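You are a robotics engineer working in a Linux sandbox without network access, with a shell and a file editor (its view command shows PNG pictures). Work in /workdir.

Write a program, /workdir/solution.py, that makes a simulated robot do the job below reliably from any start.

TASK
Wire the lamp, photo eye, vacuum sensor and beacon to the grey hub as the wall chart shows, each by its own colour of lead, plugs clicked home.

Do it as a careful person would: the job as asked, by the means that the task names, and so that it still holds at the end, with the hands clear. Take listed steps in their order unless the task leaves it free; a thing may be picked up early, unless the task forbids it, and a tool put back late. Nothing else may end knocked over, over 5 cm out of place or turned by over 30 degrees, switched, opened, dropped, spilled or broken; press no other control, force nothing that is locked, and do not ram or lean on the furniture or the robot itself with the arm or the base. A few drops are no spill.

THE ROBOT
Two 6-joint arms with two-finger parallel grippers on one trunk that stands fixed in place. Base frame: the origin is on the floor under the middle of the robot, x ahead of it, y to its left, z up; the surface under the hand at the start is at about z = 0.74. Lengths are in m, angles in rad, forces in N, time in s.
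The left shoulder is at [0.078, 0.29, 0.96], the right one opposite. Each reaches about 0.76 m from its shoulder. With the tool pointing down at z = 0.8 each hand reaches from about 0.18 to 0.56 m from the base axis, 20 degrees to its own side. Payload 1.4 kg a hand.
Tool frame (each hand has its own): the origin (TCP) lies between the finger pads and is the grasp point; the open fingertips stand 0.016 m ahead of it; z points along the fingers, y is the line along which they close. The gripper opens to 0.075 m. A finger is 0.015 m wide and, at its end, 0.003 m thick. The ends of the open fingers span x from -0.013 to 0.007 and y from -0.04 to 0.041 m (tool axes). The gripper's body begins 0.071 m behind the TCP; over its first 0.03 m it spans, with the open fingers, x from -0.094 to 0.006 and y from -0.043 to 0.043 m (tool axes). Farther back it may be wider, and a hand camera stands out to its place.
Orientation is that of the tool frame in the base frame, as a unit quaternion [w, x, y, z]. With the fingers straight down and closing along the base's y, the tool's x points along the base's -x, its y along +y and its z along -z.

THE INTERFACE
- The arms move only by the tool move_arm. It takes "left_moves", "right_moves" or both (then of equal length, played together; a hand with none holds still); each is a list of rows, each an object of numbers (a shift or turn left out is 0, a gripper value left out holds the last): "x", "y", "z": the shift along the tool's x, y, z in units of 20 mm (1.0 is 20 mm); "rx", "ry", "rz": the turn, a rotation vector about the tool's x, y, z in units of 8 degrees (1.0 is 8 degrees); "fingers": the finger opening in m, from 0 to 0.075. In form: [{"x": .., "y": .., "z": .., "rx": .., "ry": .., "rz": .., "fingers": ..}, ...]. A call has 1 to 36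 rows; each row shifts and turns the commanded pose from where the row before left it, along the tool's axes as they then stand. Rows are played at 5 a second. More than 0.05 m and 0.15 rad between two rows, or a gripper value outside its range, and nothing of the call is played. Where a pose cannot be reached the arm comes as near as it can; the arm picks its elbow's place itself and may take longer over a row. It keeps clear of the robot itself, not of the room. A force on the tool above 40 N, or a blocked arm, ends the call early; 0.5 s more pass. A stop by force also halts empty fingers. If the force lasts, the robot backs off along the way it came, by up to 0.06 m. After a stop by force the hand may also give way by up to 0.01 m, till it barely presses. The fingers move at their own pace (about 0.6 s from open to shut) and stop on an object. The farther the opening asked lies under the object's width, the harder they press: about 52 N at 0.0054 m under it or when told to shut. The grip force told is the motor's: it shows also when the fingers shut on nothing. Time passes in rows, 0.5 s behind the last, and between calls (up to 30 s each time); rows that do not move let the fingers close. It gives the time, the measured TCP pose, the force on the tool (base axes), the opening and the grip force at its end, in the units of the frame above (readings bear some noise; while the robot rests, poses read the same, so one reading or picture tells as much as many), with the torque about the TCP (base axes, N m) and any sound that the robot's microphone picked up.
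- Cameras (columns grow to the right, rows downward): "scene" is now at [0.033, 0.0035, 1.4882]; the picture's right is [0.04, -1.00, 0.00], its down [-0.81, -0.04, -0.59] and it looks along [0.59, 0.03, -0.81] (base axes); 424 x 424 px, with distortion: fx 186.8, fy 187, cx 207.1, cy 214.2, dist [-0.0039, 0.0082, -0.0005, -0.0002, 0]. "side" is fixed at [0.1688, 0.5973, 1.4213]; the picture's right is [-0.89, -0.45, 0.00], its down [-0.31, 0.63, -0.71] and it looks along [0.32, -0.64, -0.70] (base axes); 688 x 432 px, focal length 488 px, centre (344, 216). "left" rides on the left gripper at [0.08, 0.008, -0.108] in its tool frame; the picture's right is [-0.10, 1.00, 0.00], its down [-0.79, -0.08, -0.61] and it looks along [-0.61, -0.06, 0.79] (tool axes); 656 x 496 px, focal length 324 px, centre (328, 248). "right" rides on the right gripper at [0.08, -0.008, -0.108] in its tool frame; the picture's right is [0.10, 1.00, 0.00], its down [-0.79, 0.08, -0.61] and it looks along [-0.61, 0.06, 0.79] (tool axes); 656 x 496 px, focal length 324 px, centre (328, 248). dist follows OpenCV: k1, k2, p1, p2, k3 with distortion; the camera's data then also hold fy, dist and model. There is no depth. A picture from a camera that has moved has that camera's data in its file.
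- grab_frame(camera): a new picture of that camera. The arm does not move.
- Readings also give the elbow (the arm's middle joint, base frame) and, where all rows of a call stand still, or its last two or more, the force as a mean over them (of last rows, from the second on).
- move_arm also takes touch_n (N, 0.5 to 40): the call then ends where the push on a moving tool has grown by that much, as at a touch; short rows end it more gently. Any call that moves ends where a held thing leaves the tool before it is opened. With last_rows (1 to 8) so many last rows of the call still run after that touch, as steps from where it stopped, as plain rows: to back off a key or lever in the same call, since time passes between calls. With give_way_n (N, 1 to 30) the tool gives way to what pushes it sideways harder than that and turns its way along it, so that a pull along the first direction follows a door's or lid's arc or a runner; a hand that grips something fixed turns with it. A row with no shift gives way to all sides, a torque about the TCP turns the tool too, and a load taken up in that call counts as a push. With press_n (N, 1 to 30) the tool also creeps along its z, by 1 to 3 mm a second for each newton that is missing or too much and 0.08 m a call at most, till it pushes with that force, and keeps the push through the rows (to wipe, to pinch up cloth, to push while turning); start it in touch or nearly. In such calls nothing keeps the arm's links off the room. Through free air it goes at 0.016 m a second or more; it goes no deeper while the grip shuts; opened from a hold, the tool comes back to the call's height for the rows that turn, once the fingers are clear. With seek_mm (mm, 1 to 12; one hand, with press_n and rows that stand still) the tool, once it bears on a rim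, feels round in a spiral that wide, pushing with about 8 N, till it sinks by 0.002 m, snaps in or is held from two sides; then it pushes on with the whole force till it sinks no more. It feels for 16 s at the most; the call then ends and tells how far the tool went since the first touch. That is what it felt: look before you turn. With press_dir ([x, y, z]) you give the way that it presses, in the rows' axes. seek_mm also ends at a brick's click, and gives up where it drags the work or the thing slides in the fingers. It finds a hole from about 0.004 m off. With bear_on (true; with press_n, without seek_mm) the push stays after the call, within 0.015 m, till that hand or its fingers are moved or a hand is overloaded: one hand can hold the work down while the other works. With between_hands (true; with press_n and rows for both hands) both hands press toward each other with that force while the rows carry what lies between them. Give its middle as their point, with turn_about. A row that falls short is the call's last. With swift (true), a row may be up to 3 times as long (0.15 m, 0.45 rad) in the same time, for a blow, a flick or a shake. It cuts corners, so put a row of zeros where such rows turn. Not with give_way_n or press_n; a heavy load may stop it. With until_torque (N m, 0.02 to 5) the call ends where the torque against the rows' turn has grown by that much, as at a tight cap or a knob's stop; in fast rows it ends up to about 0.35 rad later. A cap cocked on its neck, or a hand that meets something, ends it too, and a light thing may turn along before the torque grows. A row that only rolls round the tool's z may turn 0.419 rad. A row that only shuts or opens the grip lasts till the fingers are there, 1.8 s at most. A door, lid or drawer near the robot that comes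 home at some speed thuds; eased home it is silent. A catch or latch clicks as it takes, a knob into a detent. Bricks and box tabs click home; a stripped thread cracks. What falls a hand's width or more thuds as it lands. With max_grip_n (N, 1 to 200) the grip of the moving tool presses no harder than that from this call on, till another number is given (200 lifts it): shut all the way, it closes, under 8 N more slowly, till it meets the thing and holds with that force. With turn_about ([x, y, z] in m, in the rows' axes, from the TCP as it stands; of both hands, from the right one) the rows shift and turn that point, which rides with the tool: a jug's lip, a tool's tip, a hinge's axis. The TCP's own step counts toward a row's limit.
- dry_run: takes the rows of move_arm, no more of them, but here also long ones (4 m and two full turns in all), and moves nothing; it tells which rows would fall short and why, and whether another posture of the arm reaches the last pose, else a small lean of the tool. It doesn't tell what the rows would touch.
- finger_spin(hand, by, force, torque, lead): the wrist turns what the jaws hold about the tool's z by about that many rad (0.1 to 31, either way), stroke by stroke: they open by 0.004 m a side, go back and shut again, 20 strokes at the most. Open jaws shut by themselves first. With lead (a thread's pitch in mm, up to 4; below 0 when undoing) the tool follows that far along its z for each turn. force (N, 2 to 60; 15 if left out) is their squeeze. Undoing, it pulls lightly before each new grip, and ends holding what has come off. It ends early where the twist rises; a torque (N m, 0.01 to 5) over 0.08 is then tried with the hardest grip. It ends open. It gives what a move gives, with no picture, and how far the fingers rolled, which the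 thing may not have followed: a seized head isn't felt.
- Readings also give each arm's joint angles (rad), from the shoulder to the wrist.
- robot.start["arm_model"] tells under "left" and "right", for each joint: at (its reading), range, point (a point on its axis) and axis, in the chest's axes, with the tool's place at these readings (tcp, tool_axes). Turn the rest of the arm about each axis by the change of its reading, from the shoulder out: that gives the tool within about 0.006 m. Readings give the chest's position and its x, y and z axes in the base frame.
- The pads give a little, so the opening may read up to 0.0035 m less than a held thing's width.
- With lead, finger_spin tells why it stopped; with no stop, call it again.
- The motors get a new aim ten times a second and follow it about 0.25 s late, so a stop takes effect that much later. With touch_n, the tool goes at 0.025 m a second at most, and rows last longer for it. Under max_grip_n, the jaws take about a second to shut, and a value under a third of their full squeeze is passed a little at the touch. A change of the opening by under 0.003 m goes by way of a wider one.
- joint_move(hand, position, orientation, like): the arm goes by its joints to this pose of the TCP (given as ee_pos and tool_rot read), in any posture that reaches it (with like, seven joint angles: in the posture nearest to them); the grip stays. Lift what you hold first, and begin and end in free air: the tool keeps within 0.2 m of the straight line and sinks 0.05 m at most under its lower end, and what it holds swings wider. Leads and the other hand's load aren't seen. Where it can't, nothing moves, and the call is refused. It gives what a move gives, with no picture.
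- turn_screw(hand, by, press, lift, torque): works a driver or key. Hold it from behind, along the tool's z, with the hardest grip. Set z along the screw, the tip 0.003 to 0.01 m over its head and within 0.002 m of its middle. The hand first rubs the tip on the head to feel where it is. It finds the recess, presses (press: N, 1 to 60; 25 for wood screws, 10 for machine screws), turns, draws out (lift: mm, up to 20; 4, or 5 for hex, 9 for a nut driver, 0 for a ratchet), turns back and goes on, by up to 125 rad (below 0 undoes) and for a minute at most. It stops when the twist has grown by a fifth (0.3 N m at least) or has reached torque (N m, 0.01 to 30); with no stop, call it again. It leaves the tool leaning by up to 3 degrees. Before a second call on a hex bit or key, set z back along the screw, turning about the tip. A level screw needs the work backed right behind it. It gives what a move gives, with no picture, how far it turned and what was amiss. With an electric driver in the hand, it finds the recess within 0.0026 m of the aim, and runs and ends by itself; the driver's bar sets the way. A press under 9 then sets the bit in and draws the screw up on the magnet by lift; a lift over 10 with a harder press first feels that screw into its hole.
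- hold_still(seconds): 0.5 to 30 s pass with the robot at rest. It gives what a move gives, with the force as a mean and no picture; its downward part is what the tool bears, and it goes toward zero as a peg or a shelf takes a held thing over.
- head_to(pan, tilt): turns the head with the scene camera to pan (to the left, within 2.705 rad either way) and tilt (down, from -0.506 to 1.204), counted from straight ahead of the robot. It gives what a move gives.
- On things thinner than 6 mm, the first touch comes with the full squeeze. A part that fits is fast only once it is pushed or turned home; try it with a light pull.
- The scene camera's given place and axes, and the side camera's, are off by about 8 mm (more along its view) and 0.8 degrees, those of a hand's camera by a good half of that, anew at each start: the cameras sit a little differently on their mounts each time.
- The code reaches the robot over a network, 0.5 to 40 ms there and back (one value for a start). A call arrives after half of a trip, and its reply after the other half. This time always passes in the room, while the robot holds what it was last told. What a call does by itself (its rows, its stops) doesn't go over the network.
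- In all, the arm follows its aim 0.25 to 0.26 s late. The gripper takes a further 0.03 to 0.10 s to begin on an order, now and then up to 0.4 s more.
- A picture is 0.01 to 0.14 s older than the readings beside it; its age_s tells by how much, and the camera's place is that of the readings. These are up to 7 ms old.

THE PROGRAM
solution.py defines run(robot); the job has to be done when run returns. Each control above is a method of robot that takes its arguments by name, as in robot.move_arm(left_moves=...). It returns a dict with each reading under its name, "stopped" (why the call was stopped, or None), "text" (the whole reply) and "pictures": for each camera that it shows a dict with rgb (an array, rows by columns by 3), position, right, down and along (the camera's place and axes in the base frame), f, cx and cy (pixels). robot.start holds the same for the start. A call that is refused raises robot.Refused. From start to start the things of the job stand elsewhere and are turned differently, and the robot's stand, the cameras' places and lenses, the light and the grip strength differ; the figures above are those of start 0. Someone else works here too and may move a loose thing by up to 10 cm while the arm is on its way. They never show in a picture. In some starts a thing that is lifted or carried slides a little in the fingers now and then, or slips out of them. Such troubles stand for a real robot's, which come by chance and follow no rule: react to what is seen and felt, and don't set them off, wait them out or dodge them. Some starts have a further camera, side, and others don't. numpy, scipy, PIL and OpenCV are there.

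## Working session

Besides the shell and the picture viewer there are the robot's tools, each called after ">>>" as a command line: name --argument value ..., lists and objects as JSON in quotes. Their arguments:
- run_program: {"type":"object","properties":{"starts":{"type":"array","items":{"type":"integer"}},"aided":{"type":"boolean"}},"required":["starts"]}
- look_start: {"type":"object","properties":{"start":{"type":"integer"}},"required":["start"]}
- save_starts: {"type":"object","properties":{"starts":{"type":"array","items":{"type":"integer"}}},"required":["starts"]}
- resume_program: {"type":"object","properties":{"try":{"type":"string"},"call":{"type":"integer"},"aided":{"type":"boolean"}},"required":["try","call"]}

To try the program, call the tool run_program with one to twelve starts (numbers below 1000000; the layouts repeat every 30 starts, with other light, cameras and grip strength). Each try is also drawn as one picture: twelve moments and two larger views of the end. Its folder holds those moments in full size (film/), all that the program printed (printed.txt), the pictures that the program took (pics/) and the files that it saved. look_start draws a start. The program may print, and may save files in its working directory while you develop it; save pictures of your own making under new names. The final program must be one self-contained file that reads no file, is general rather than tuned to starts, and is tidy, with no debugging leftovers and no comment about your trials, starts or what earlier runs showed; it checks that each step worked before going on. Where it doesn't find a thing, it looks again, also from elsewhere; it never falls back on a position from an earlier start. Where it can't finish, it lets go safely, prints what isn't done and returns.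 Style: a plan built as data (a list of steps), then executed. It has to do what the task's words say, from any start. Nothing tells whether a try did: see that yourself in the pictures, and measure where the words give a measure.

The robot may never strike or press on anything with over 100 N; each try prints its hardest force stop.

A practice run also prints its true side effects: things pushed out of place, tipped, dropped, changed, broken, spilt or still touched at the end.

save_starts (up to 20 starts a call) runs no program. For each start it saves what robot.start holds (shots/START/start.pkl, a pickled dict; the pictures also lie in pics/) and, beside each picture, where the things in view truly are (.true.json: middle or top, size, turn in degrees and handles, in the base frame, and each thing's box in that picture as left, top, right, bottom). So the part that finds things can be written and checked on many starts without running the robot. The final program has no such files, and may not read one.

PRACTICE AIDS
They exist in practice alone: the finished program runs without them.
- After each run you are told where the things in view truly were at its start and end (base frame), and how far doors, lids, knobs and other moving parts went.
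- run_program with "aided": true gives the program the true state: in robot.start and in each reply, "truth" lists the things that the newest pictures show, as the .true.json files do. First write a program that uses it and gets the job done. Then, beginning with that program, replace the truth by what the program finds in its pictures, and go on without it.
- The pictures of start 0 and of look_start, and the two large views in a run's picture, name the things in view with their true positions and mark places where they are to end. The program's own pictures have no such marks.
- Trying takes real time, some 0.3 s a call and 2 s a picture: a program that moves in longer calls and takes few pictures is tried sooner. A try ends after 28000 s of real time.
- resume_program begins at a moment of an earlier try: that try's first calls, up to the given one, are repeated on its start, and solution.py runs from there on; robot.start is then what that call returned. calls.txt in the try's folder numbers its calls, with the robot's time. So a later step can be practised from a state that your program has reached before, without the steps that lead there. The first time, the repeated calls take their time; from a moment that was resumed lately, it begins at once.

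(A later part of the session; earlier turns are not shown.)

```bash
cd /workdir; cat src/b_vision.py
```

```text
# ---------------------------------------------------------------- pictures

# Hue, its tolerance and the least saturation of each lead, on OpenCV's scales.
HUES = {"red": (2, 8, 115), "yellow": (24, 6, 145), "green": (66, 14, 75), "blue": (110, 8, 105)}
FINGER_OUTLINE = np.array([[7.9, 20.8, -49.6], [6.2, 7.1, -12.3], [5.6, 2.55, 16.25], [4.7, 0.1, 15.75],
                           [-5.5, 0.1, 15.9], [-17.8, 0.05, 1.8], [-43.7, 1.7, -27.4]]) / 1000
FINGER_ROOT = np.array([[6, 1, -12], [8, 24, -70], [8, 3, -70], [-80, 2, -50], [-80, 20, -70]]) / 1000
PLUG_PROFILE = np.array([[-0.035, 0.002], [-0.0231, 0.002], [-0.023, 0.0028], [-BODY_HALF - 1e-4, 0.0044],
                         [-BODY_HALF, BODY_RADIUS], [BODY_HALF, BODY_RADIUS]]).T
# Outline samples: place along the plug, share of the way round to its limb, and rim (front 1, rear -1, none 0).
PLUG_SAMPLES = np.array(
    [(s, side, 0) for side in (1, -1) for s in np.r_[np.linspace(-0.009, 0.009, 7), np.linspace(-0.021, -0.014, 4)]]
    + [(rim * BODY_HALF, share, rim) for rim in (1, -1) for share in np.linspace(-0.85, 0.85, 11)]).T
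CIRCLE = heading(np.arange(36) * np.pi / 18)
LYING_SPREADS = ([0.005, 0.005, 0.002], [0.3, 0.3, 0.03])


@dataclass
class Plug:
    colour: str
    centre: np.ndarray
    axis: np.ndarray

    def moved(self, p, R):
        return Plug(self.colour, p + R @ self.centre, R @ self.axis)

    def seen_from(self, p, R):
        return self.moved(-R.T @ p, R.T)


def nominal_mount(hand):
    side = SIDE[hand]
    axes = [[0.0975 * side, -0.7868, -0.6094], [0.9952, 0.0773 * side, 0.0597 * side], [0, -0.6124, 0.7906]]
    return np.array([0.0798, -0.008 * side, -0.108]), turn(rotvec(axes))


def picture_axes(picture):
    return turn(rotvec(np.transpose([picture["right"], picture["down"], picture["along"]])))


class View:
    """A hand camera's picture, with its place and axes; the grey gripper in it sets the white balance."""

    def __init__(self, picture, place, axes):
        rgb = np.asarray(picture["rgb"], np.float32)
        grey = rgb[-len(rgb) // 9:, rgb.shape[1] // 3:-rgb.shape[1] // 3].mean((0, 1)) + 1
        self.rgb = np.ascontiguousarray(np.minimum(rgb * np.clip(grey.mean() / grey, 0.85, 1.2), 255), np.uint8)
        self.focal, self.middle = picture["f"], np.array([picture["cx"], picture["cy"]]) - 0.5
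        self.place, self.axes = place, axes
        self.free = np.ones(self.rgb.shape[:2], np.uint8)
        self.tool = None
        r, g, b = np.moveaxis(self.rgb.astype(np.float32), 2, 0)
        self.shade = {"dark": -(r + g + b) / 3, "white": np.minimum(r, np.minimum(g, 1.2 * b)), "red": r - 1.25 * g,
                      "yellow": np.minimum(r, g) - 1.35 * b, "green": g - np.maximum(r, b), "blue": b - 1.1 * g}
        hsv = cv2.cvtColor(cv2.GaussianBlur(self.rgb, (0, 0), 0.8), cv2.COLOR_RGB2HSV)
        hue, saturation, value = np.moveaxis(hsv.astype(np.int16), 2, 0)
        self.mask = {}
        for colour, (middle, reach, least) in HUES.items():
            tint = saturation * ((abs((hue - middle + 90) % 180 - 90) < reach) & (value > 25))
            over_gleams = cv2.morphologyEx(np.uint8(tint > least), cv2.MORPH_CLOSE, np.ones((9, 9)))
            self.mask[colour] = over_gleams & (tint > 0.6 * least)

    def project(self, points):
        local = (points - self.place) @ self.axes
        return local[..., :2] / np.maximum(local[..., 2:], 1e-3) * self.focal + self.middle

    def ray(self, pixels):
        flat = (pixels - self.middle) / self.focal
        return unit(np.concatenate([flat, np.ones_like(flat[..., :1])], -1) @ self.axes.T)

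    def on_level(self, pixels, z):
        ray = self.ray(pixels)
        return self.place + ray * (z - self.place[2]) / np.minimum(ray[..., 2:], -1e-3)

    def scale(self, points):
        """Pixels to the metre at these points."""
        return self.focal / np.maximum((points - self.place) @ self.axes[:, 2], 1e-3)

    def shows(self, points):
        return sample(self.free, self.project(points), 0) > 0

    def hide(self, corners):
        hull = cv2.convexHull(np.round(self.project(corners)).astype(np.int32))
        cv2.fillConvexPoly(self.free, hull, 0)
        cv2.polylines(self.free, [hull], True, 0, 3)

    def hide_hand(self, p, R, width):
        self.tool = (p, R)
        tip = np.vstack([FINGER_OUTLINE[1:6], FINGER_ROOT[:1]])
        root = np.vstack([FINGER_OUTLINE[[0, 1, 5, 6]], FINGER_ROOT])
        for part, side in itertools.product((tip, root), (1, -1)):
            self.hide(p + (part + [0, width / 2, 0]) * [1, side, 1] @ R.T)
        self.hide(p + np.transpose(grid([0.008, -0.09], [-0.052, 0.052], [-0.056, -0.1])) @ R.T)

    def normals(self, points, tangents):
        pixels = self.project(points)
        step = unit(self.project(points + 1e-4 * tangents) - pixels)
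        return pixels, step[..., ::-1] * [-1, 1]


def sample(image, pixels, order=1):
    flat = pixels.reshape(-1, 2)
    return ndimage.map_coordinates(image, [flat[:, 1], flat[:, 0]], np.float32, order).reshape(pixels.shape[:-1])


def find_edges(image, pixels, normals, reach):
    """The steepest fall of the image along each normal, and its strength."""
    steps = np.arange(-reach - 1, reach + 1.01, 0.5)
    values = sample(image, pixels[:, None] + normals[:, None] * steps[:, None])
    fall = -ndimage.gaussian_filter1d(values, 1.6, axis=1, order=1, mode="nearest")
    best = fall[:, 1:-1].argmax(1) + 1
    before, peak, after = (fall[np.arange(len(best)), best + k] for k in (-1, 0, 1))
    shift = steps[best] + 0.5 * np.clip(0.5 * (before - after) / (before - 2 * peak + after - 1e-6), -1, 1)
    return pixels + normals * shift[:, None], peak * ((peak >= before) & (peak >= after))


def refine(misfit, x, rounds):
    """Robust least squares; the last len(x) misfits are the prior."""
    for _ in range(rounds):
        r = misfit(x)
        J = np.stack([(misfit(x + step) - r) / 1e-6 for step in 1e-6 * np.eye(len(x))], 1)
        weights = np.r_[1 / (1 + r[:-len(x)] ** 2 / 4), np.ones(len(x))]
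        x = x - np.linalg.solve(J.T @ (J * weights[:, None]), J.T @ (r * weights))
    return x


def finger_edges(width):
    points, tangents = [], []
    for side in (1, -1):
        corners = (FINGER_OUTLINE + [0, width / 2, 0]) * [1, side, 1]
        for a, b, count in zip(corners, corners[1:], (10, 8, 2, 5, 4, 8)):
            points += list(np.linspace(a, b, count + 2)[1:-1])
            tangents += [side * unit(b - a)] * count
    return np.array(points), np.array(tangents)


def fit_mount(hand, shots):
    """Where the camera sits on the hand, from pictures of the fingers, and the share of outline that fits."""
    place, axes = nominal_mount(hand)
    views = [(View(picture, place, axes), *finger_edges(width)) for picture, width in shots]
    x, spread = np.zeros(6), np.repeat([0.0045, 0.005], 3)

    def mount(x):
        for view, _, _ in views:
            view.place, view.axes = place + x[:3], turn(x[3:]) @ axes

    def misfit(x):
        mount(x)
        return np.concatenate([dot(view.project(points) - edges, normals) * 10 / reach
                               for view, points, edges, normals in found] + [x / spread])

    for reach in (40, 25, 15, 8, 4, 3):
        mount(x)
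        found = []
        for view, points, tangents in views:
            pixels, normals = view.normals(points, tangents)
            edges, strength = find_edges(view.shade["dark"], pixels, normals, reach)
            found.append((view, points, edges, normals * (strength > 2)[:, None]))
        x = refine(misfit, x, 4)
    rest = misfit(x)[:-6]
    return (place + x[:3], turn(x[3:]) @ axes), np.mean((abs(rest) < 2) & (rest != 0))


def ring_spots(view):
    """Pixels where a bright disc has a dark hole in its middle."""
    spots = []
    for level in range(60, 230, 12):
        bright = (view.shade["white"] > level).astype(np.uint8)
        contours, tree = cv2.findContours(bright, cv2.RETR_CCOMP, cv2.CHAIN_APPROX_NONE)
        for index, hole in enumerate(contours):
            parent = tree[0, index, 3]
            if parent < 0 or len(hole) < 8 or not 20 < len(contours[parent]) < 250:
                continue
            middle, size, _ = cv2.fitEllipse(contours[parent])
            area = cv2.contourArea(contours[parent])
            if (abs(area - np.pi * size[0] * size[1] / 4) < 0.04 * area
                    and norm(hole[:, 0].mean(0) - middle) < 0.08 * max(size)
                    and 0.06 * area < cv2.contourArea(hole) < 0.4 * area
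                    and all(norm(spot - middle) > 4 for spot in spots)):
                spots.append(np.array(middle))
    return np.reshape(spots, (-1, 2))


def find_ring(view, guess, span, share=0.55):
    """The middle of a socket's white ring within `span` of the guess, or None unless this share of its rim shows."""
    if view.shows(guess + RING_RADIUS * CIRCLE).mean() < 0.5 or unit(view.place - guess)[2] < 0.35:
        return None
    white = view.shade["white"]
    steps = np.arange(-span, span + 1e-4, 0.001)
    tries = guess + np.transpose(grid(steps, steps, [0]))
    inner, outer = (sample(white, view.project(tries[:, None] + (RING_RADIUS + d) * CIRCLE)) for d in (-0.001, 0.001))
    start = centre = tries[np.tanh(5 * (inner - outer) / (inner + outer + 10)).mean(1).argmax()]

    def misfit(x):
        return np.r_[4 * dot(view.project(x + RING_RADIUS * CIRCLE) - edges, normals)[good], (x - start) / 0.006]

    for reach in (3, 2):
        pixels, normals = view.normals(centre + RING_RADIUS * CIRCLE, np.cross(UP, CIRCLE))
        edges, strength = find_edges(white, pixels, normals, reach)
        good = (strength > max(2, 0.3 * np.median(strength))) & (sample(view.free, edges, 0) > 0)
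        centre = refine(misfit, centre, 3)
    if (abs(misfit(centre)[:-3]) < 2).sum() < share * len(CIRCLE) or norm(centre - start) > 0.07 * norm(view.place - start):
        return None
    return view.on_level(view.project(centre), guess[2])


def plug_outline(view, centre, axis):
    """Pixels on the outline of the coloured part of plugs, with their outward normals."""
    along, share, rim = PLUG_SAMPLES
    centre, axis = centre[..., None, :], axis[..., None, :]
    ahead = dot(view.place - centre, axis)
    toward = view.place - centre - axis * ahead[..., None]
    limb = np.arccos(BODY_RADIUS / np.maximum(norm(toward), BODY_RADIUS))
    angle = np.where((rim < 0) & (ahead < -BODY_HALF), np.pi + share * (np.pi - limb), share * limb)[..., None]
    radial = np.cos(angle) * unit(toward) + np.sin(angle) * np.cross(axis, unit(toward))
    points = centre + along[:, None] * axis + np.interp(along, *PLUG_PROFILE)[:, None] * radial
    pixels, normals = view.normals(points, np.where(rim[:, None] == 0, axis, np.cross(axis, radial)))
    outward = view.project(points + 1e-4 * np.where(rim[:, None] == 0, radial, rim[:, None] * axis)) - pixels
    return pixels, normals * np.sign(dot(normals, outward))[..., None]


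def plug_covers(view, centre, axis, pixels):
    depths = norm(centre - view.place) + np.linspace(-0.035, 0.035, 71)
    points = view.place - centre + view.ray(pixels)[:, None] * depths[:, None]
    along = points @ axis
    return (dot(points, points) - along ** 2 < np.interp(along, *PLUG_PROFILE, left=0, right=0) ** 2).any(1)


def plug_scores(view, colour, centres, axes, slack):
    """How much of each outline has the lead's colour just inside it and not just outside."""
    pixels, normals = plug_outline(view, centres, axes)
    step = normals * slack * view.scale(centres)[..., None, None]
    inside, outside = sample(view.mask[colour], pixels - step), sample(view.mask[colour], pixels + step)
    return np.where(sample(view.free, pixels - step, 0) > 0, inside - outside, 0.4).mean(-1)


def fit_plug(view, start, prior, frame, place_spread, axis_spread):
    """Fit the outline, from `start`, with the spreads of `prior` given along the frame's axes.

    Gives the plug and the share of its visible outline that fits.
    """
    spread = np.r_[place_spread, axis_spread]

    def pose(x):
        return prior.centre + frame @ x[:3], unit(prior.axis + frame @ x[3:])

    def misfit(x):
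        return np.r_[dot(plug_outline(view, *pose(x))[0] - edges, normals)[good] * 4 / reach, x / spread]

    x = np.r_[(start.centre - prior.centre) @ frame, (start.axis - prior.axis) @ frame]
    for reach in (5, 3, 2):
        pixels, normals = plug_outline(view, *pose(x))
        edges, strength = find_edges(view.shade[prior.colour], pixels, normals, reach)
        visible = ~plug_covers(view, *pose(x), pixels + 1.5 * normals) & (sample(view.free, pixels - normals, 0) > 0)
        good = visible & (strength > 1.0)
        x = refine(misfit, x, 2)
    return Plug(prior.colour, *pose(x)), (abs(misfit(x)[:-6]) < 2).sum() / max(visible.sum(), 16)


def track_plug(view, expected, reach, swing, place_spread, axis_spread):
    """Find a plug near where it is expected, turned about the vertical by up to `swing`, and tell how well it fits."""
    steps = np.arange(-reach, reach + 1e-4, 0.001)
    shifts = np.transpose(grid(steps, steps, [0])) @ view.axes.T
    angles = np.arange(-swing, swing + 1e-4, 0.1)
    axes = turn(np.outer(angles, UP)) @ expected.axis
    scores = np.array([plug_scores(view, expected.colour, expected.centre + shifts, axis, 0.0013) for axis in axes])
    k, j = np.unravel_index(np.argmax(scores - 8 * norm(shifts) - 0.2 * abs(angles)[:, None]), scores.shape)
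    guess = Plug(expected.colour, expected.centre + shifts[j], axes[k])
    plug, share = fit_plug(view, guess, expected, np.eye(3), place_spread, axis_spread)
    return plug, share * (scores[k, j] > 0.2 and scores[k, j] + share > 0.95)


def find_offered(view, expected):
    """Find a plug in the other hand. Its distance is known better than its size in the picture tells it."""
    plug, share = track_plug(view, expected, 0.014, 0, [0.002] * 3, [0.012] * 3)
    sight = unit(plug.centre - view.place)
    farther = (plug.centre - expected.centre) @ sight
    return Plug(plug.colour, plug.centre + (np.clip(farther, -0.004, 0) - farther) * sight, plug.axis), share


def plug_rise(view, colour, socket):
    """How far the plug in a socket stands above its home, judged against the ring; None if this view cannot tell."""
    home = socket + SEATED * UP
    if not (0.45 < unit(view.place - home)[2] < 0.88 and norm(view.place - home) < 0.36 and view.shows(home[None]).all()):
        return None
    plug, share = track_plug(view, Plug(colour, home, -UP), 0.008, 0, [0.003] * 3, [0.02] * 3)
    if share < 0.6 or (ring := find_ring(view, socket, 0.004, 0.33)) is None:
        return None
    sight = plug.centre - view.place
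    return (view.place - home)[2] + sight[2] * dot((ring - view.place)[:2], sight[:2]) / dot(sight[:2], sight[:2])


def thick_places(view, colour):
    """Places on the table in front of which this colour shows about as thick as a plug."""
    thickness = cv2.distanceTransform(view.mask[colour] & view.free, cv2.DIST_L2, 5)
    rows, columns = np.nonzero(thickness > 2.5)
    places = view.on_level(np.c_[columns, rows], TABLE + BODY_RADIUS)
    ratio = thickness[rows, columns] / (BODY_RADIUS * view.scale(places))
    return thinned(places[(ratio > 0.7) & (ratio < 2.2) & (unit(view.place - places)[:, 2] > 0.4)], 0.002)


def find_lying(view, colour, seeds):
    """Plugs of one colour that lie flat on the table at some of these places."""
    if not len(seeds):
        return []
    scores = np.array([plug_scores(view, colour, seeds, axis, 0.0016) for axis in CIRCLE])
    best, plugs = scores.max(0), []
    while best.max() > 0.45:
        index = best.argmax()
        guesses = [Plug(colour, seeds[index], way * CIRCLE[scores[:, index].argmax()]) for way in (1, -1)]
        fits = [fit_plug(view, guess, guess, np.eye(3), *LYING_SPREADS) for guess in guesses]
        merits = [share + plug_scores(view, colour, plug.centre, plug.axis, 0.0016) for plug, share in fits]
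        plug = fits[np.argmax(merits)][0]
        if max(merits) > 1.2 and all(norm(plug.centre - other.centre) > 0.011 for other in plugs):
            plugs.append(plug)
        best[norm(seeds - seeds[index]) < 0.011] = 0
    return plugs


def find_cable(view, colour):
    """Places on the table where a lead runs straight with nothing beside it, and its directions there."""
    mask = view.mask[colour] & view.free
    thickness = cv2.distanceTransform(mask, cv2.DIST_L2, 5)
    rows, columns = np.nonzero((thickness > 1) & (thickness >= cv2.dilate(thickness, None)))
    places = thinned(view.on_level(np.c_[columns, rows], TABLE + 0.004), 0.008)
    places = places[unit(view.place - places)[:, 2] > 0.7]
    runs = places[:, None, None] + CIRCLE[:18, None] * np.linspace(-0.012, 0.012, 9)[:, None]
    depth = sample(thickness, view.project(runs)).min(-1)
    directions = CIRCLE[depth.argmax(1)]
    along, across = grid([-0.006, 0, 0.006], np.r_[-16:-5:2, 6:17:2] / 1000)
    flanks = places[:, None] + directions[:, None] * along[:, None] + np.cross(UP, directions)[:, None] * across[:, None]
    good = (depth.max(1) > 0.5) & (sample(sum(view.mask.values()), view.project(flanks), 0).mean(1) < 0.04)
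    return places[good], directions[good]


def lettering(ink):
    """A word and its last letter, each cut to its bounds and blurred, as vectors of unit length."""
    _, parts, bounds, _ = cv2.connectedComponentsWithStats(np.uint8(ink > 0.55 * ink.max()), connectivity=4)
    left, _, width, height, area = bounds.T
    bold = (width > 5) & (area > 2.5 * height) & (area > 0.22 * width * height)
    letters = sorted(np.flatnonzero(bold & (height > 10) & (height < 0.85 * len(ink))), key=left.item)
    patterns = []
    for chosen in (letters, letters[-1:]):
        x, y, across, down = cv2.boundingRect(np.uint8(np.isin(parts, chosen)))
        pattern = cv2.resize(np.float32(ink[y:y + down + 1, x:x + across + 1]), (96, 24), interpolation=cv2.INTER_AREA)
        patterns.append(cv2.GaussianBlur(pattern, (0, 0), 1.5).ravel() - pattern.mean())
    return unit(np.array(patterns))


def likeness(ink, word):
    """How much some writing looks like the word."""
    drawn = [cv2.putText(np.zeros((80, 400), np.uint8), word.upper(), (10, 60), font, 2, 255, 6)
             for font in (cv2.FONT_HERSHEY_SIMPLEX, cv2.FONT_HERSHEY_COMPLEX)]
    return np.mean([dot(lettering(pattern), lettering(ink)) for pattern in drawn])


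def chart_labels(view, middle, colour):
    """The writing at the two ends of the wall chart's line of this colour, if all of it shows."""
    rise, left = np.mgrid[0.2:-0.2:-0.001, 0.3:-0.3:-0.001]
    wall = middle + np.stack([0 * left, left, rise], -1)
    tinted = np.uint8(sample(view.mask[colour], view.project(wall), 0))
    count, parts = cv2.connectedComponents(cv2.morphologyEx(tinted, cv2.MORPH_OPEN, np.ones((3, 21))))
    for line in (wall[parts == k] for k in range(1, count)):
        along = np.linalg.eigh(np.cov(line.T))[1][:, -1]
        along, length = -along * np.sign(along[1]), np.ptp(line @ along)
        down = np.linspace(-0.11, 0.11, 38)[:, None, None] * np.cross([1, 0, 0], along)
        labels = [view.project(line.mean(0) + length * (down + np.arange(start, end, 0.006)[:, None] * along))
                  for start, end in ((-0.87, -0.53), (0.53, 1.29))]
        if 0.14 < length < 0.2 and abs(along[2]) < 0.15 and all(sample(view.free, label, 0).all() for label in labels):
            inks = [sample(view.shade["dark"], label) for label in labels]
            yield [np.maximum(ink - np.percentile(ink, 20), 0) for ink in inks]


def read_words(labels, words):
    """Tell which of the words each label is, from some pictures of each; None unless that is clear."""
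    scores = [{word: np.mean([likeness(ink, word) for ink in inks]) for word in words} for inks in labels]
    readings = sorted((sum(map(dict.get, scores, order)), order) for order in itertools.permutations(words))
    return readings[-1][1] if readings[-1][0] > readings[-2][0] + 0.2 / min(map(len, labels)) else None
```

```bash
cd /workdir; diff <(cat src/[a-y]_*.py) solution.py && echo same; cat dev/mont.py; ls runs/059_start419/pics/*.png | tail -22; tail -5 runs/059_start419/calls.txt
python3 - <<'E'
from PIL import Image, ImageDraw
import glob
def mont(fs,out,cols=3):
    ims=[Image.open(f).convert('RGB') for f in fs]
    w,h=ims[0].size
    M=Image.new('RGB',(w*cols,h*((len(ims)+cols-1)//cols)))
    for i,(im,f) in enumerate(zip(ims,fs)):
        ImageDraw.Draw(im).text((5,5),f.split('/')[-1],fill=(255,0,255))
        M.paste(im,(w*(i%cols),h*(i//cols)))
    M.save(out)
mont(sorted(glob.glob('runs/059_start412/pics/*.png'))[-6:],'/tmp/m412.png')
E
```

```text
same
import sys,cv2,numpy as np
def mont(files,out,cols=3,scale=1.0,rot=False):
    ims=[cv2.imread(f) if isinstance(f,str) else f for f in files]
    ims=[i for i in ims if i is not None]
    if rot: ims=[i[::-1,::-1].copy() for i in ims]
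    ims=[cv2.resize(i,None,fx=scale,fy=scale,interpolation=cv2.INTER_AREA if scale<1 else cv2.INTER_CUBIC) for i in ims]
    h=max(i.shape[0] for i in ims);w=max(i.shape[1] for i in ims)
    rows=(len(ims)+cols-1)//cols
    M=np.zeros((rows*h,cols*w,3),np.uint8)
    for k,i in enumerate(ims):
        M[k//cols*h:k//cols*h+i.shape[0],k%cols*w:k%cols*w+i.shape[1]]=i
    cv2.imwrite(out,M)
if __name__=='__main__':
    mont(sys.argv[4:],sys.argv[1],int(sys.argv[2]),float(sys.argv[3]))
runs/059_start419/pics/722_right.png
runs/059_start419/pics/724_right.png
runs/059_start419/pics/727_left.png
runs/059_start419/pics/732_right.png
runs/059_start419/pics/743_right.png
runs/059_start419/pics/745_right.png
runs/059_start419/pics/762_left.png
runs/059_start419/pics/765_right.png
runs/059_start419/pics/768_right.png
runs/059_start419/pics/777_right.png
runs/059_start419/pics/781_right.png
runs/059_start419/pics/783_right.png
runs/059_start419/pics/785_right.png
runs/059_start419/pics/788_right.png
runs/059_start419/pics/802_right.png
runs/059_start419/pics/816_right.png
runs/059_start419/pics/818_right.png
runs/059_start419/pics/820_right.png
runs/059_start419/pics/822_right.png
runs/059_start419/pics/824_right.png
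runs/059_start419/pics/826_right.png
runs/059_start419/pics/829_left.png
771 1023.2 s move_arm
772 1025.9 s move_arm
773 1025.9 s grab_frame
774 1029.0 s move_arm
775 1030.7 s move_arm
```

View /tmp/m412.png

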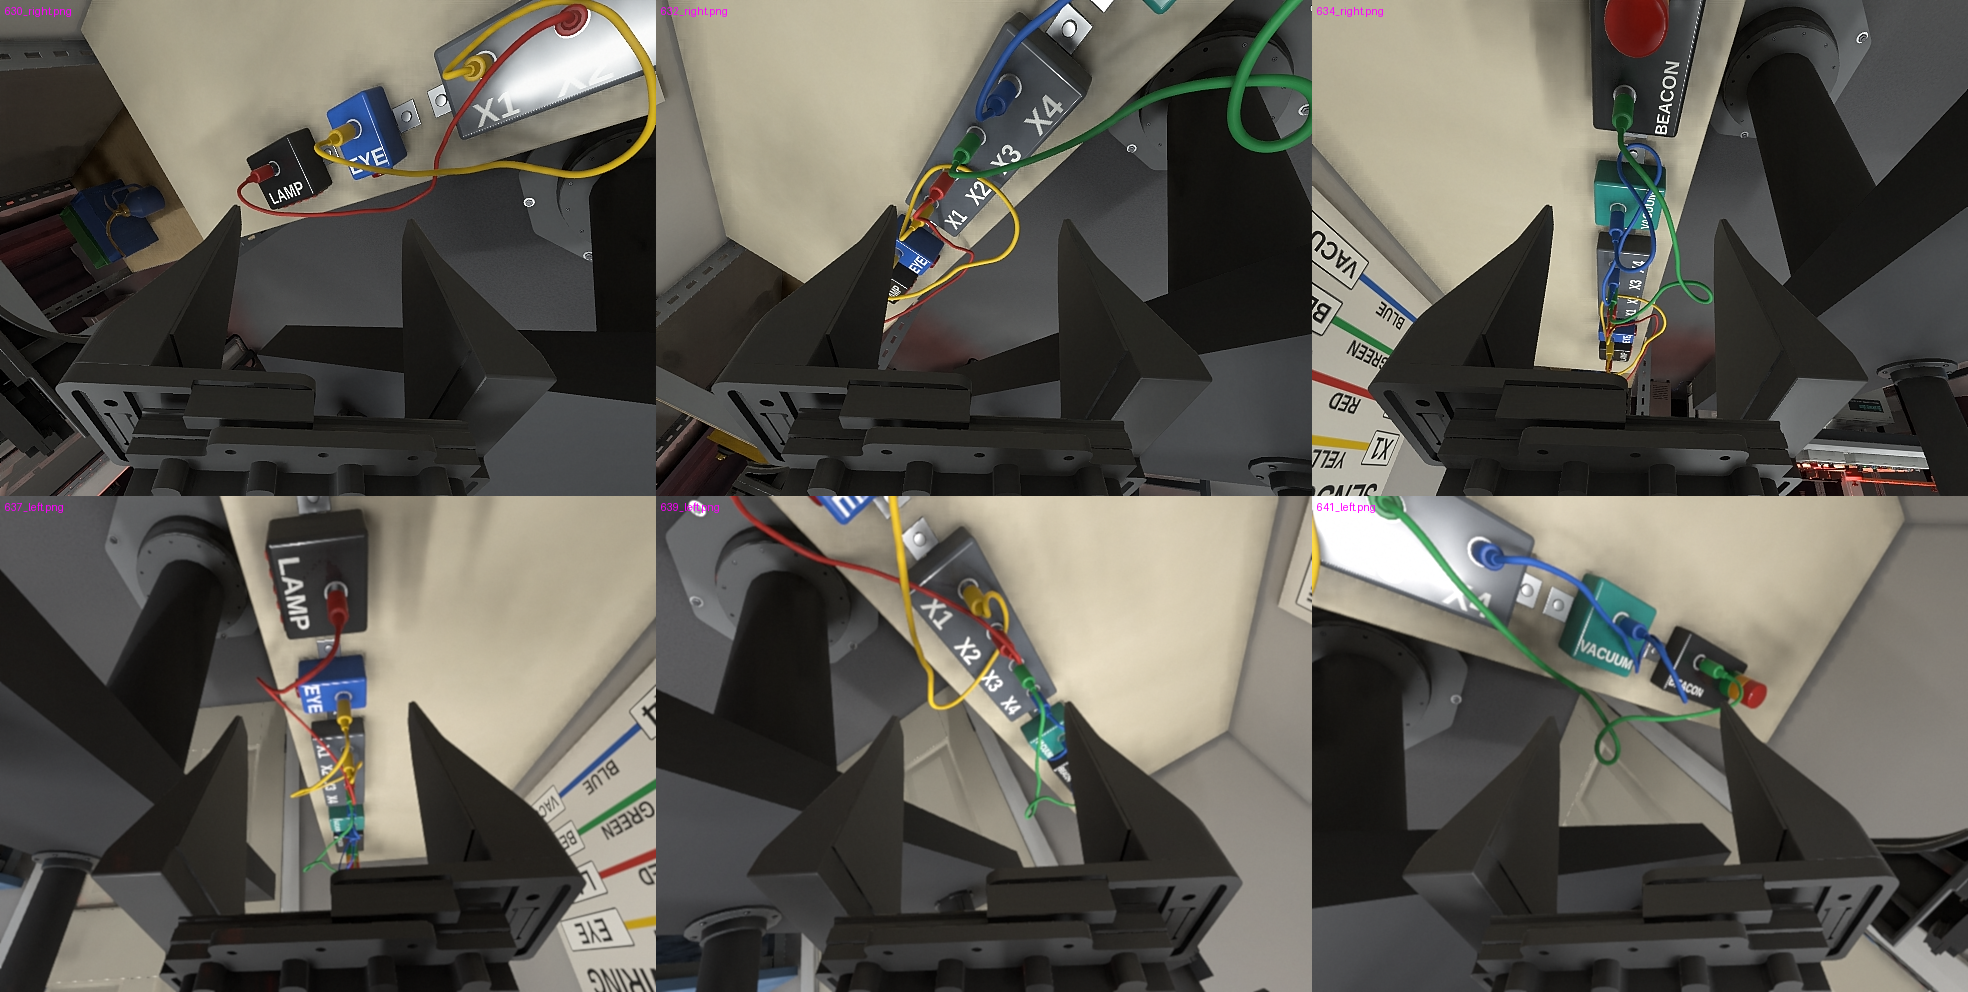

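```bash
cd /workdir; cat > /tmp/mo.py <<'E'
from PIL import Image, ImageDraw
import glob,sys
def mont(fs,out,cols=3,scale=1):
    ims=[Image.open(f).convert('RGB') for f in fs]
    w,h=[int(v*scale) for v in ims[0].size]
    M=Image.new('RGB',(w*cols,h*((len(ims)+cols-1)//cols)))
    for i,(im,f) in enumerate(zip(ims,fs)):
        im=im.resize((w,h))
        ImageDraw.Draw(im).text((5,5),f.split('/')[-1],fill=(255,0,255))
        M.paste(im,(w*(i%cols),h*(i//cols)))
    M.save(out)
if __name__=='__main__':
    run,a,b,cols,scale=sys.argv[1],int(sys.argv[2]),int(sys.argv[3]),int(sys.argv[4]),float(sys.argv[5])
    fs=[f for f in glob.glob(f'/workdir/runs/{run}/pics/*.png') if a<=int(f.split('/')[-1].split('_')[0])<=b]
    fs.sort(key=lambda f:int(f.split('/')[-1].split('_')[0]))
    print(len(fs)); mont(fs,'/tmp/m.png',cols,scale)
E
python3 /tmp/mo.py 059_start419 700 830 6 0.5; sed -n '650,776p' runs/059_start419/calls.txt | grep -v move_arm | tr '\n' ';'
```

```text
32
650 860.2 s grab_frame;652 861.8 s grab_frame;654 863.0 s grab_frame;656 864.4 s grab_frame;658 866.4 s grab_frame;660 868.5 s grab_frame;662 869.9 s grab_frame;665 874.4 s grab_frame;667 879.0 s grab_frame;669 881.1 s grab_frame;671 883.8 s grab_frame;674 890.9 s grab_frame;678 898.9 s grab_frame;689 925.9 s grab_frame;691 927.0 s grab_frame;704 939.5 s joint_move;707 945.4 s grab_frame;710 950.1 s grab_frame;713 954.8 s grab_frame;722 963.5 s grab_frame;726 970.4 s grab_frame;728 971.7 s grab_frame;730 973.1 s grab_frame;733 975.1 s grab_frame;744 988.5 s joint_move;747 993.9 s grab_frame;758 1007.7 s joint_move;760 1012.1 s grab_frame;762 1013.6 s grab_frame;764 1015.1 s grab_frame;766 1016.9 s grab_frame;768 1018.4 s grab_frame;770 1019.7 s grab_frame;773 1025.9 s grab_frame;
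```

View /tmp/m.png

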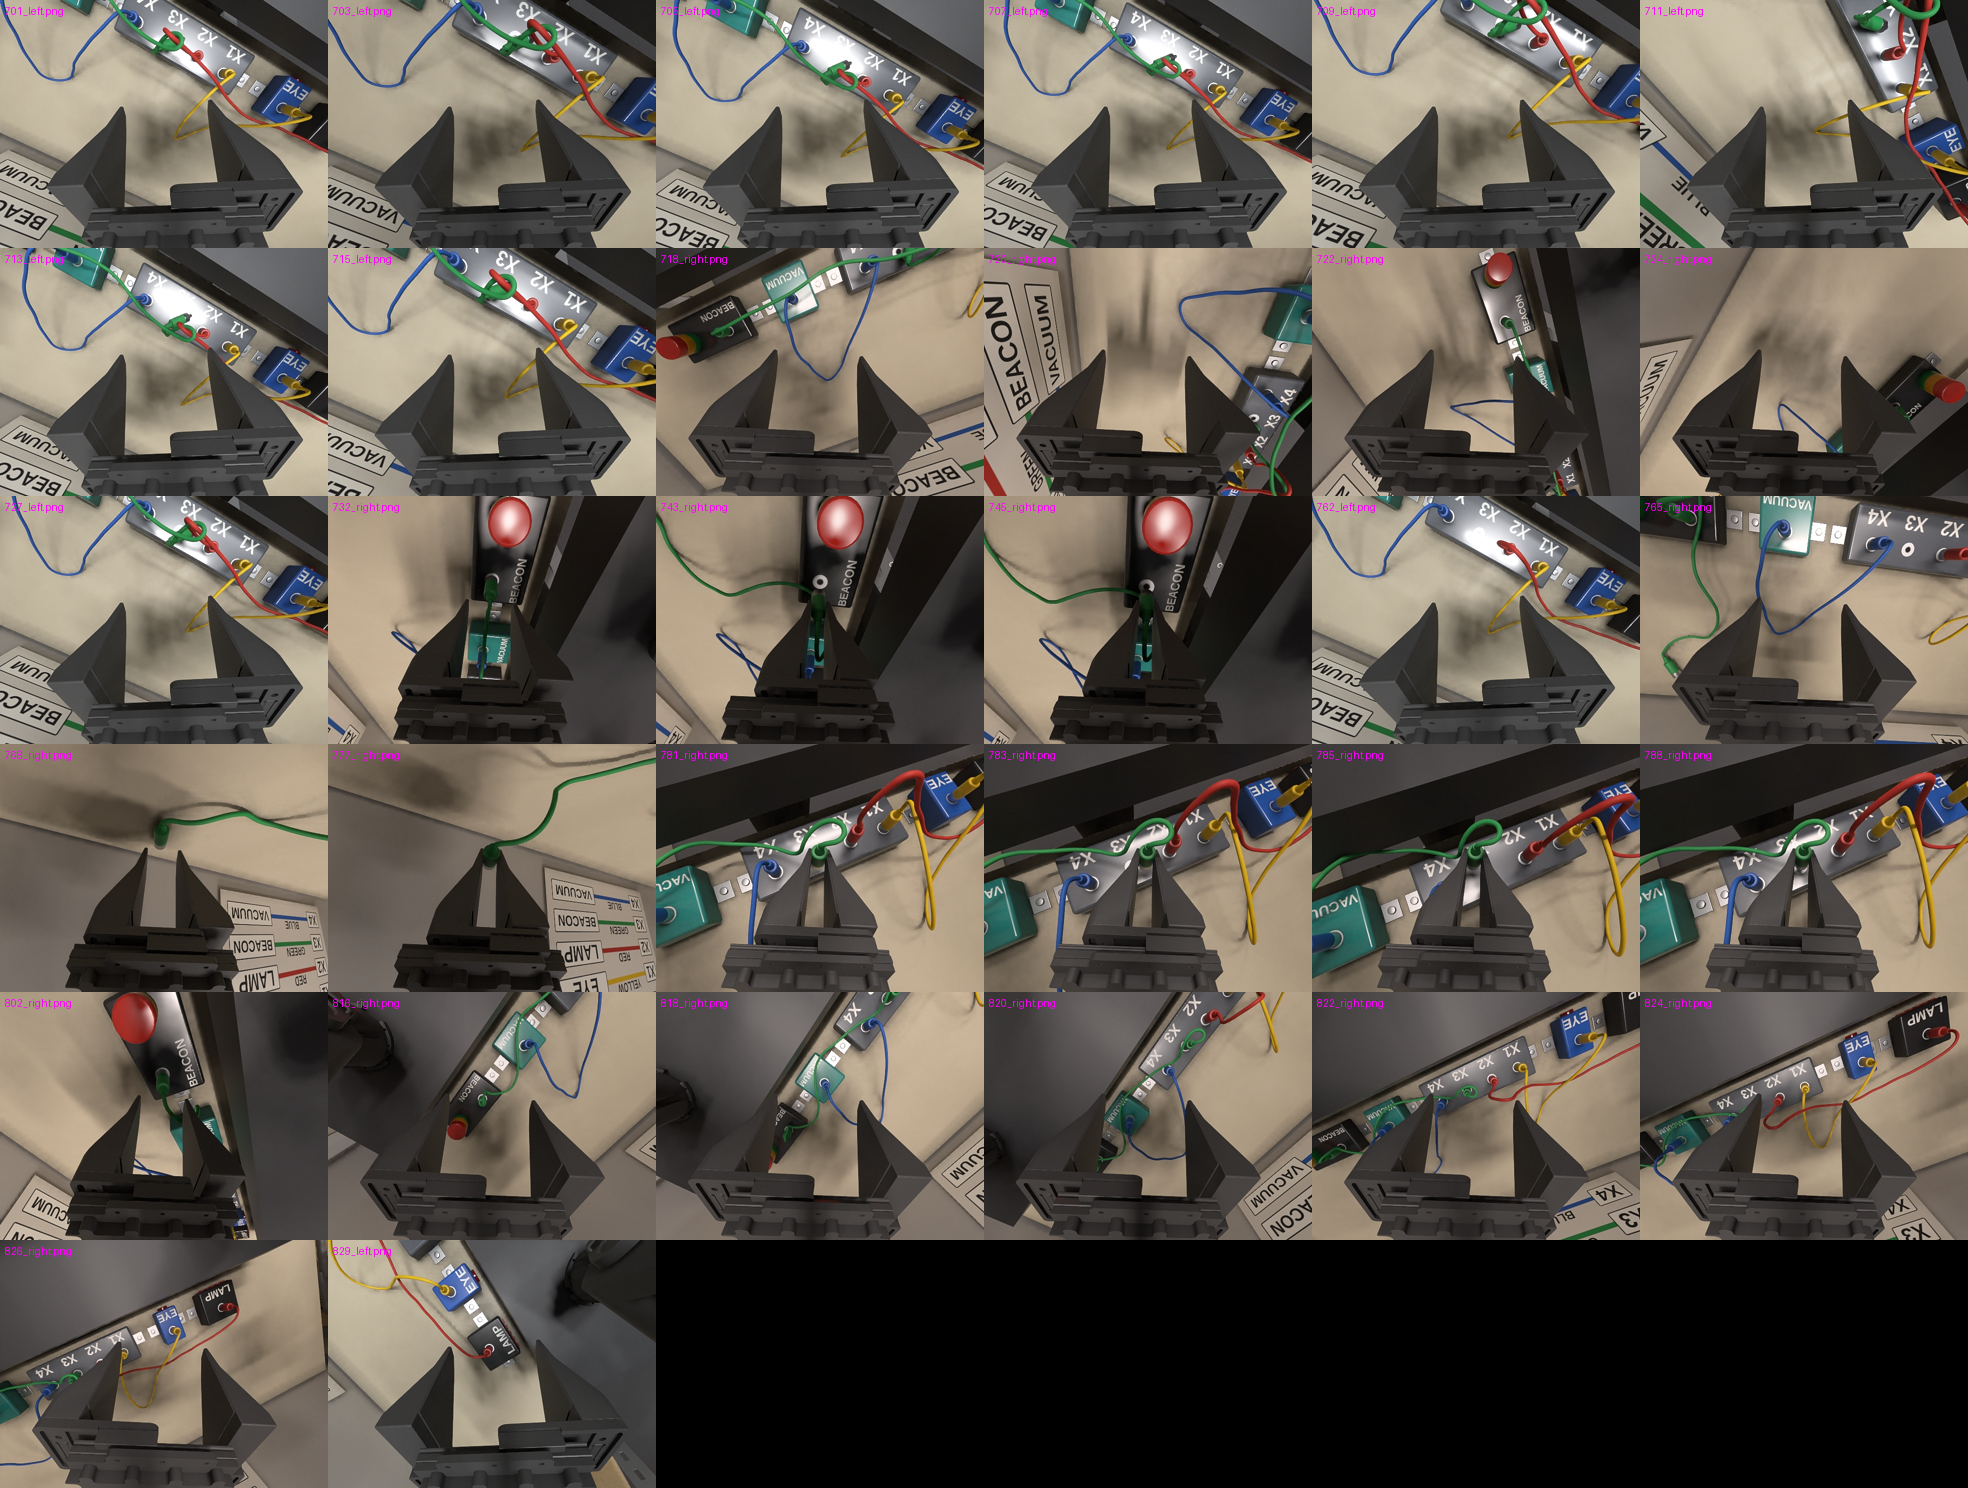

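```bash
cd /workdir; python3 /tmp/mo.py 059_start419 575 690 6 0.5; sed -n '520,650p' runs/059_start419/calls.txt | sed 's/move_arm/m/; s/grab_frame/G/; s/ s / /' | tr '\n' ';'
```

```text
28
520 700.3 G;521 701.8 m;522 701.8 G;523 703.2 m;524 703.2 G;525 704.6 m;526 704.7 G;527 705.9 m;528 705.9 G;529 709.3 m;530 712.1 m;531 712.1 G;532 714.7 m;533 718.1 m;534 718.1 G;535 720.2 m;536 720.2 G;537 723.1 m;538 723.1 G;539 725.8 m;540 728.6 m;541 728.6 G;542 730.7 m;543 730.7 G;544 733.0 m;545 733.0 G;546 734.7 m;547 736.4 m;548 736.4 G;549 737.4 m;550 738.7 m;551 740.1 m;552 741.6 m;553 743.1 m;554 745.2 m;555 747.7 m;556 748.5 joint_move;557 749.4 m;558 750.7 m;559 751.8 m;560 751.8 G;561 752.9 m;562 752.9 G;563 753.7 m;564 754.4 m;565 755.2 m;566 755.9 m;567 756.6 m;568 757.3 m;569 758.4 m;570 759.9 m;571 761.1 m;572 762.4 m;573 763.5 m;574 763.5 G;575 764.5 m;576 764.5 G;577 765.4 m;578 766.1 m;579 766.8 m;580 767.6 m;581 768.3 m;582 769.0 m;583 770.1 m;584 771.6 m;585 772.8 m;586 774.1 m;587 775.2 m;588 775.2 G;589 776.3 m;590 776.3 G;591 777.1 m;592 777.8 m;593 778.5 m;594 779.2 m;595 780.0 m;596 780.7 m;597 781.8 m;598 783.3 m;599 787.6 m;600 790.5 m;601 792.8 joint_move;602 795.5 m;603 798.5 m;604 800.6 joint_move;605 803.2 m;606 806.1 m;607 807.4 m;608 808.3 m;609 809.5 m;610 810.2 joint_move;611 814.6 m;612 814.6 G;613 816.5 m;614 816.5 G;615 818.6 m;616 818.6 G;617 819.8 m;618 819.8 G;619 821.1 m;620 821.1 G;621 822.5 m;622 822.5 G;623 824.2 m;624 824.2 G;625 825.4 m;626 825.4 G;627 828.1 m;628 830.1 m;629 830.1 G;630 835.6 m;631 835.6 G;632 839.3 m;633 839.3 G;634 843.0 m;635 843.0 G;636 847.5 m;637 850.2 m;638 850.2 G;639 851.8 m;640 851.8 G;641 853.0 m;642 853.0 G;643 854.4 m;644 854.4 G;645 856.4 m;646 856.4 G;647 858.5 m;648 858.5 G;649 860.2 m;650 860.2 G;
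```

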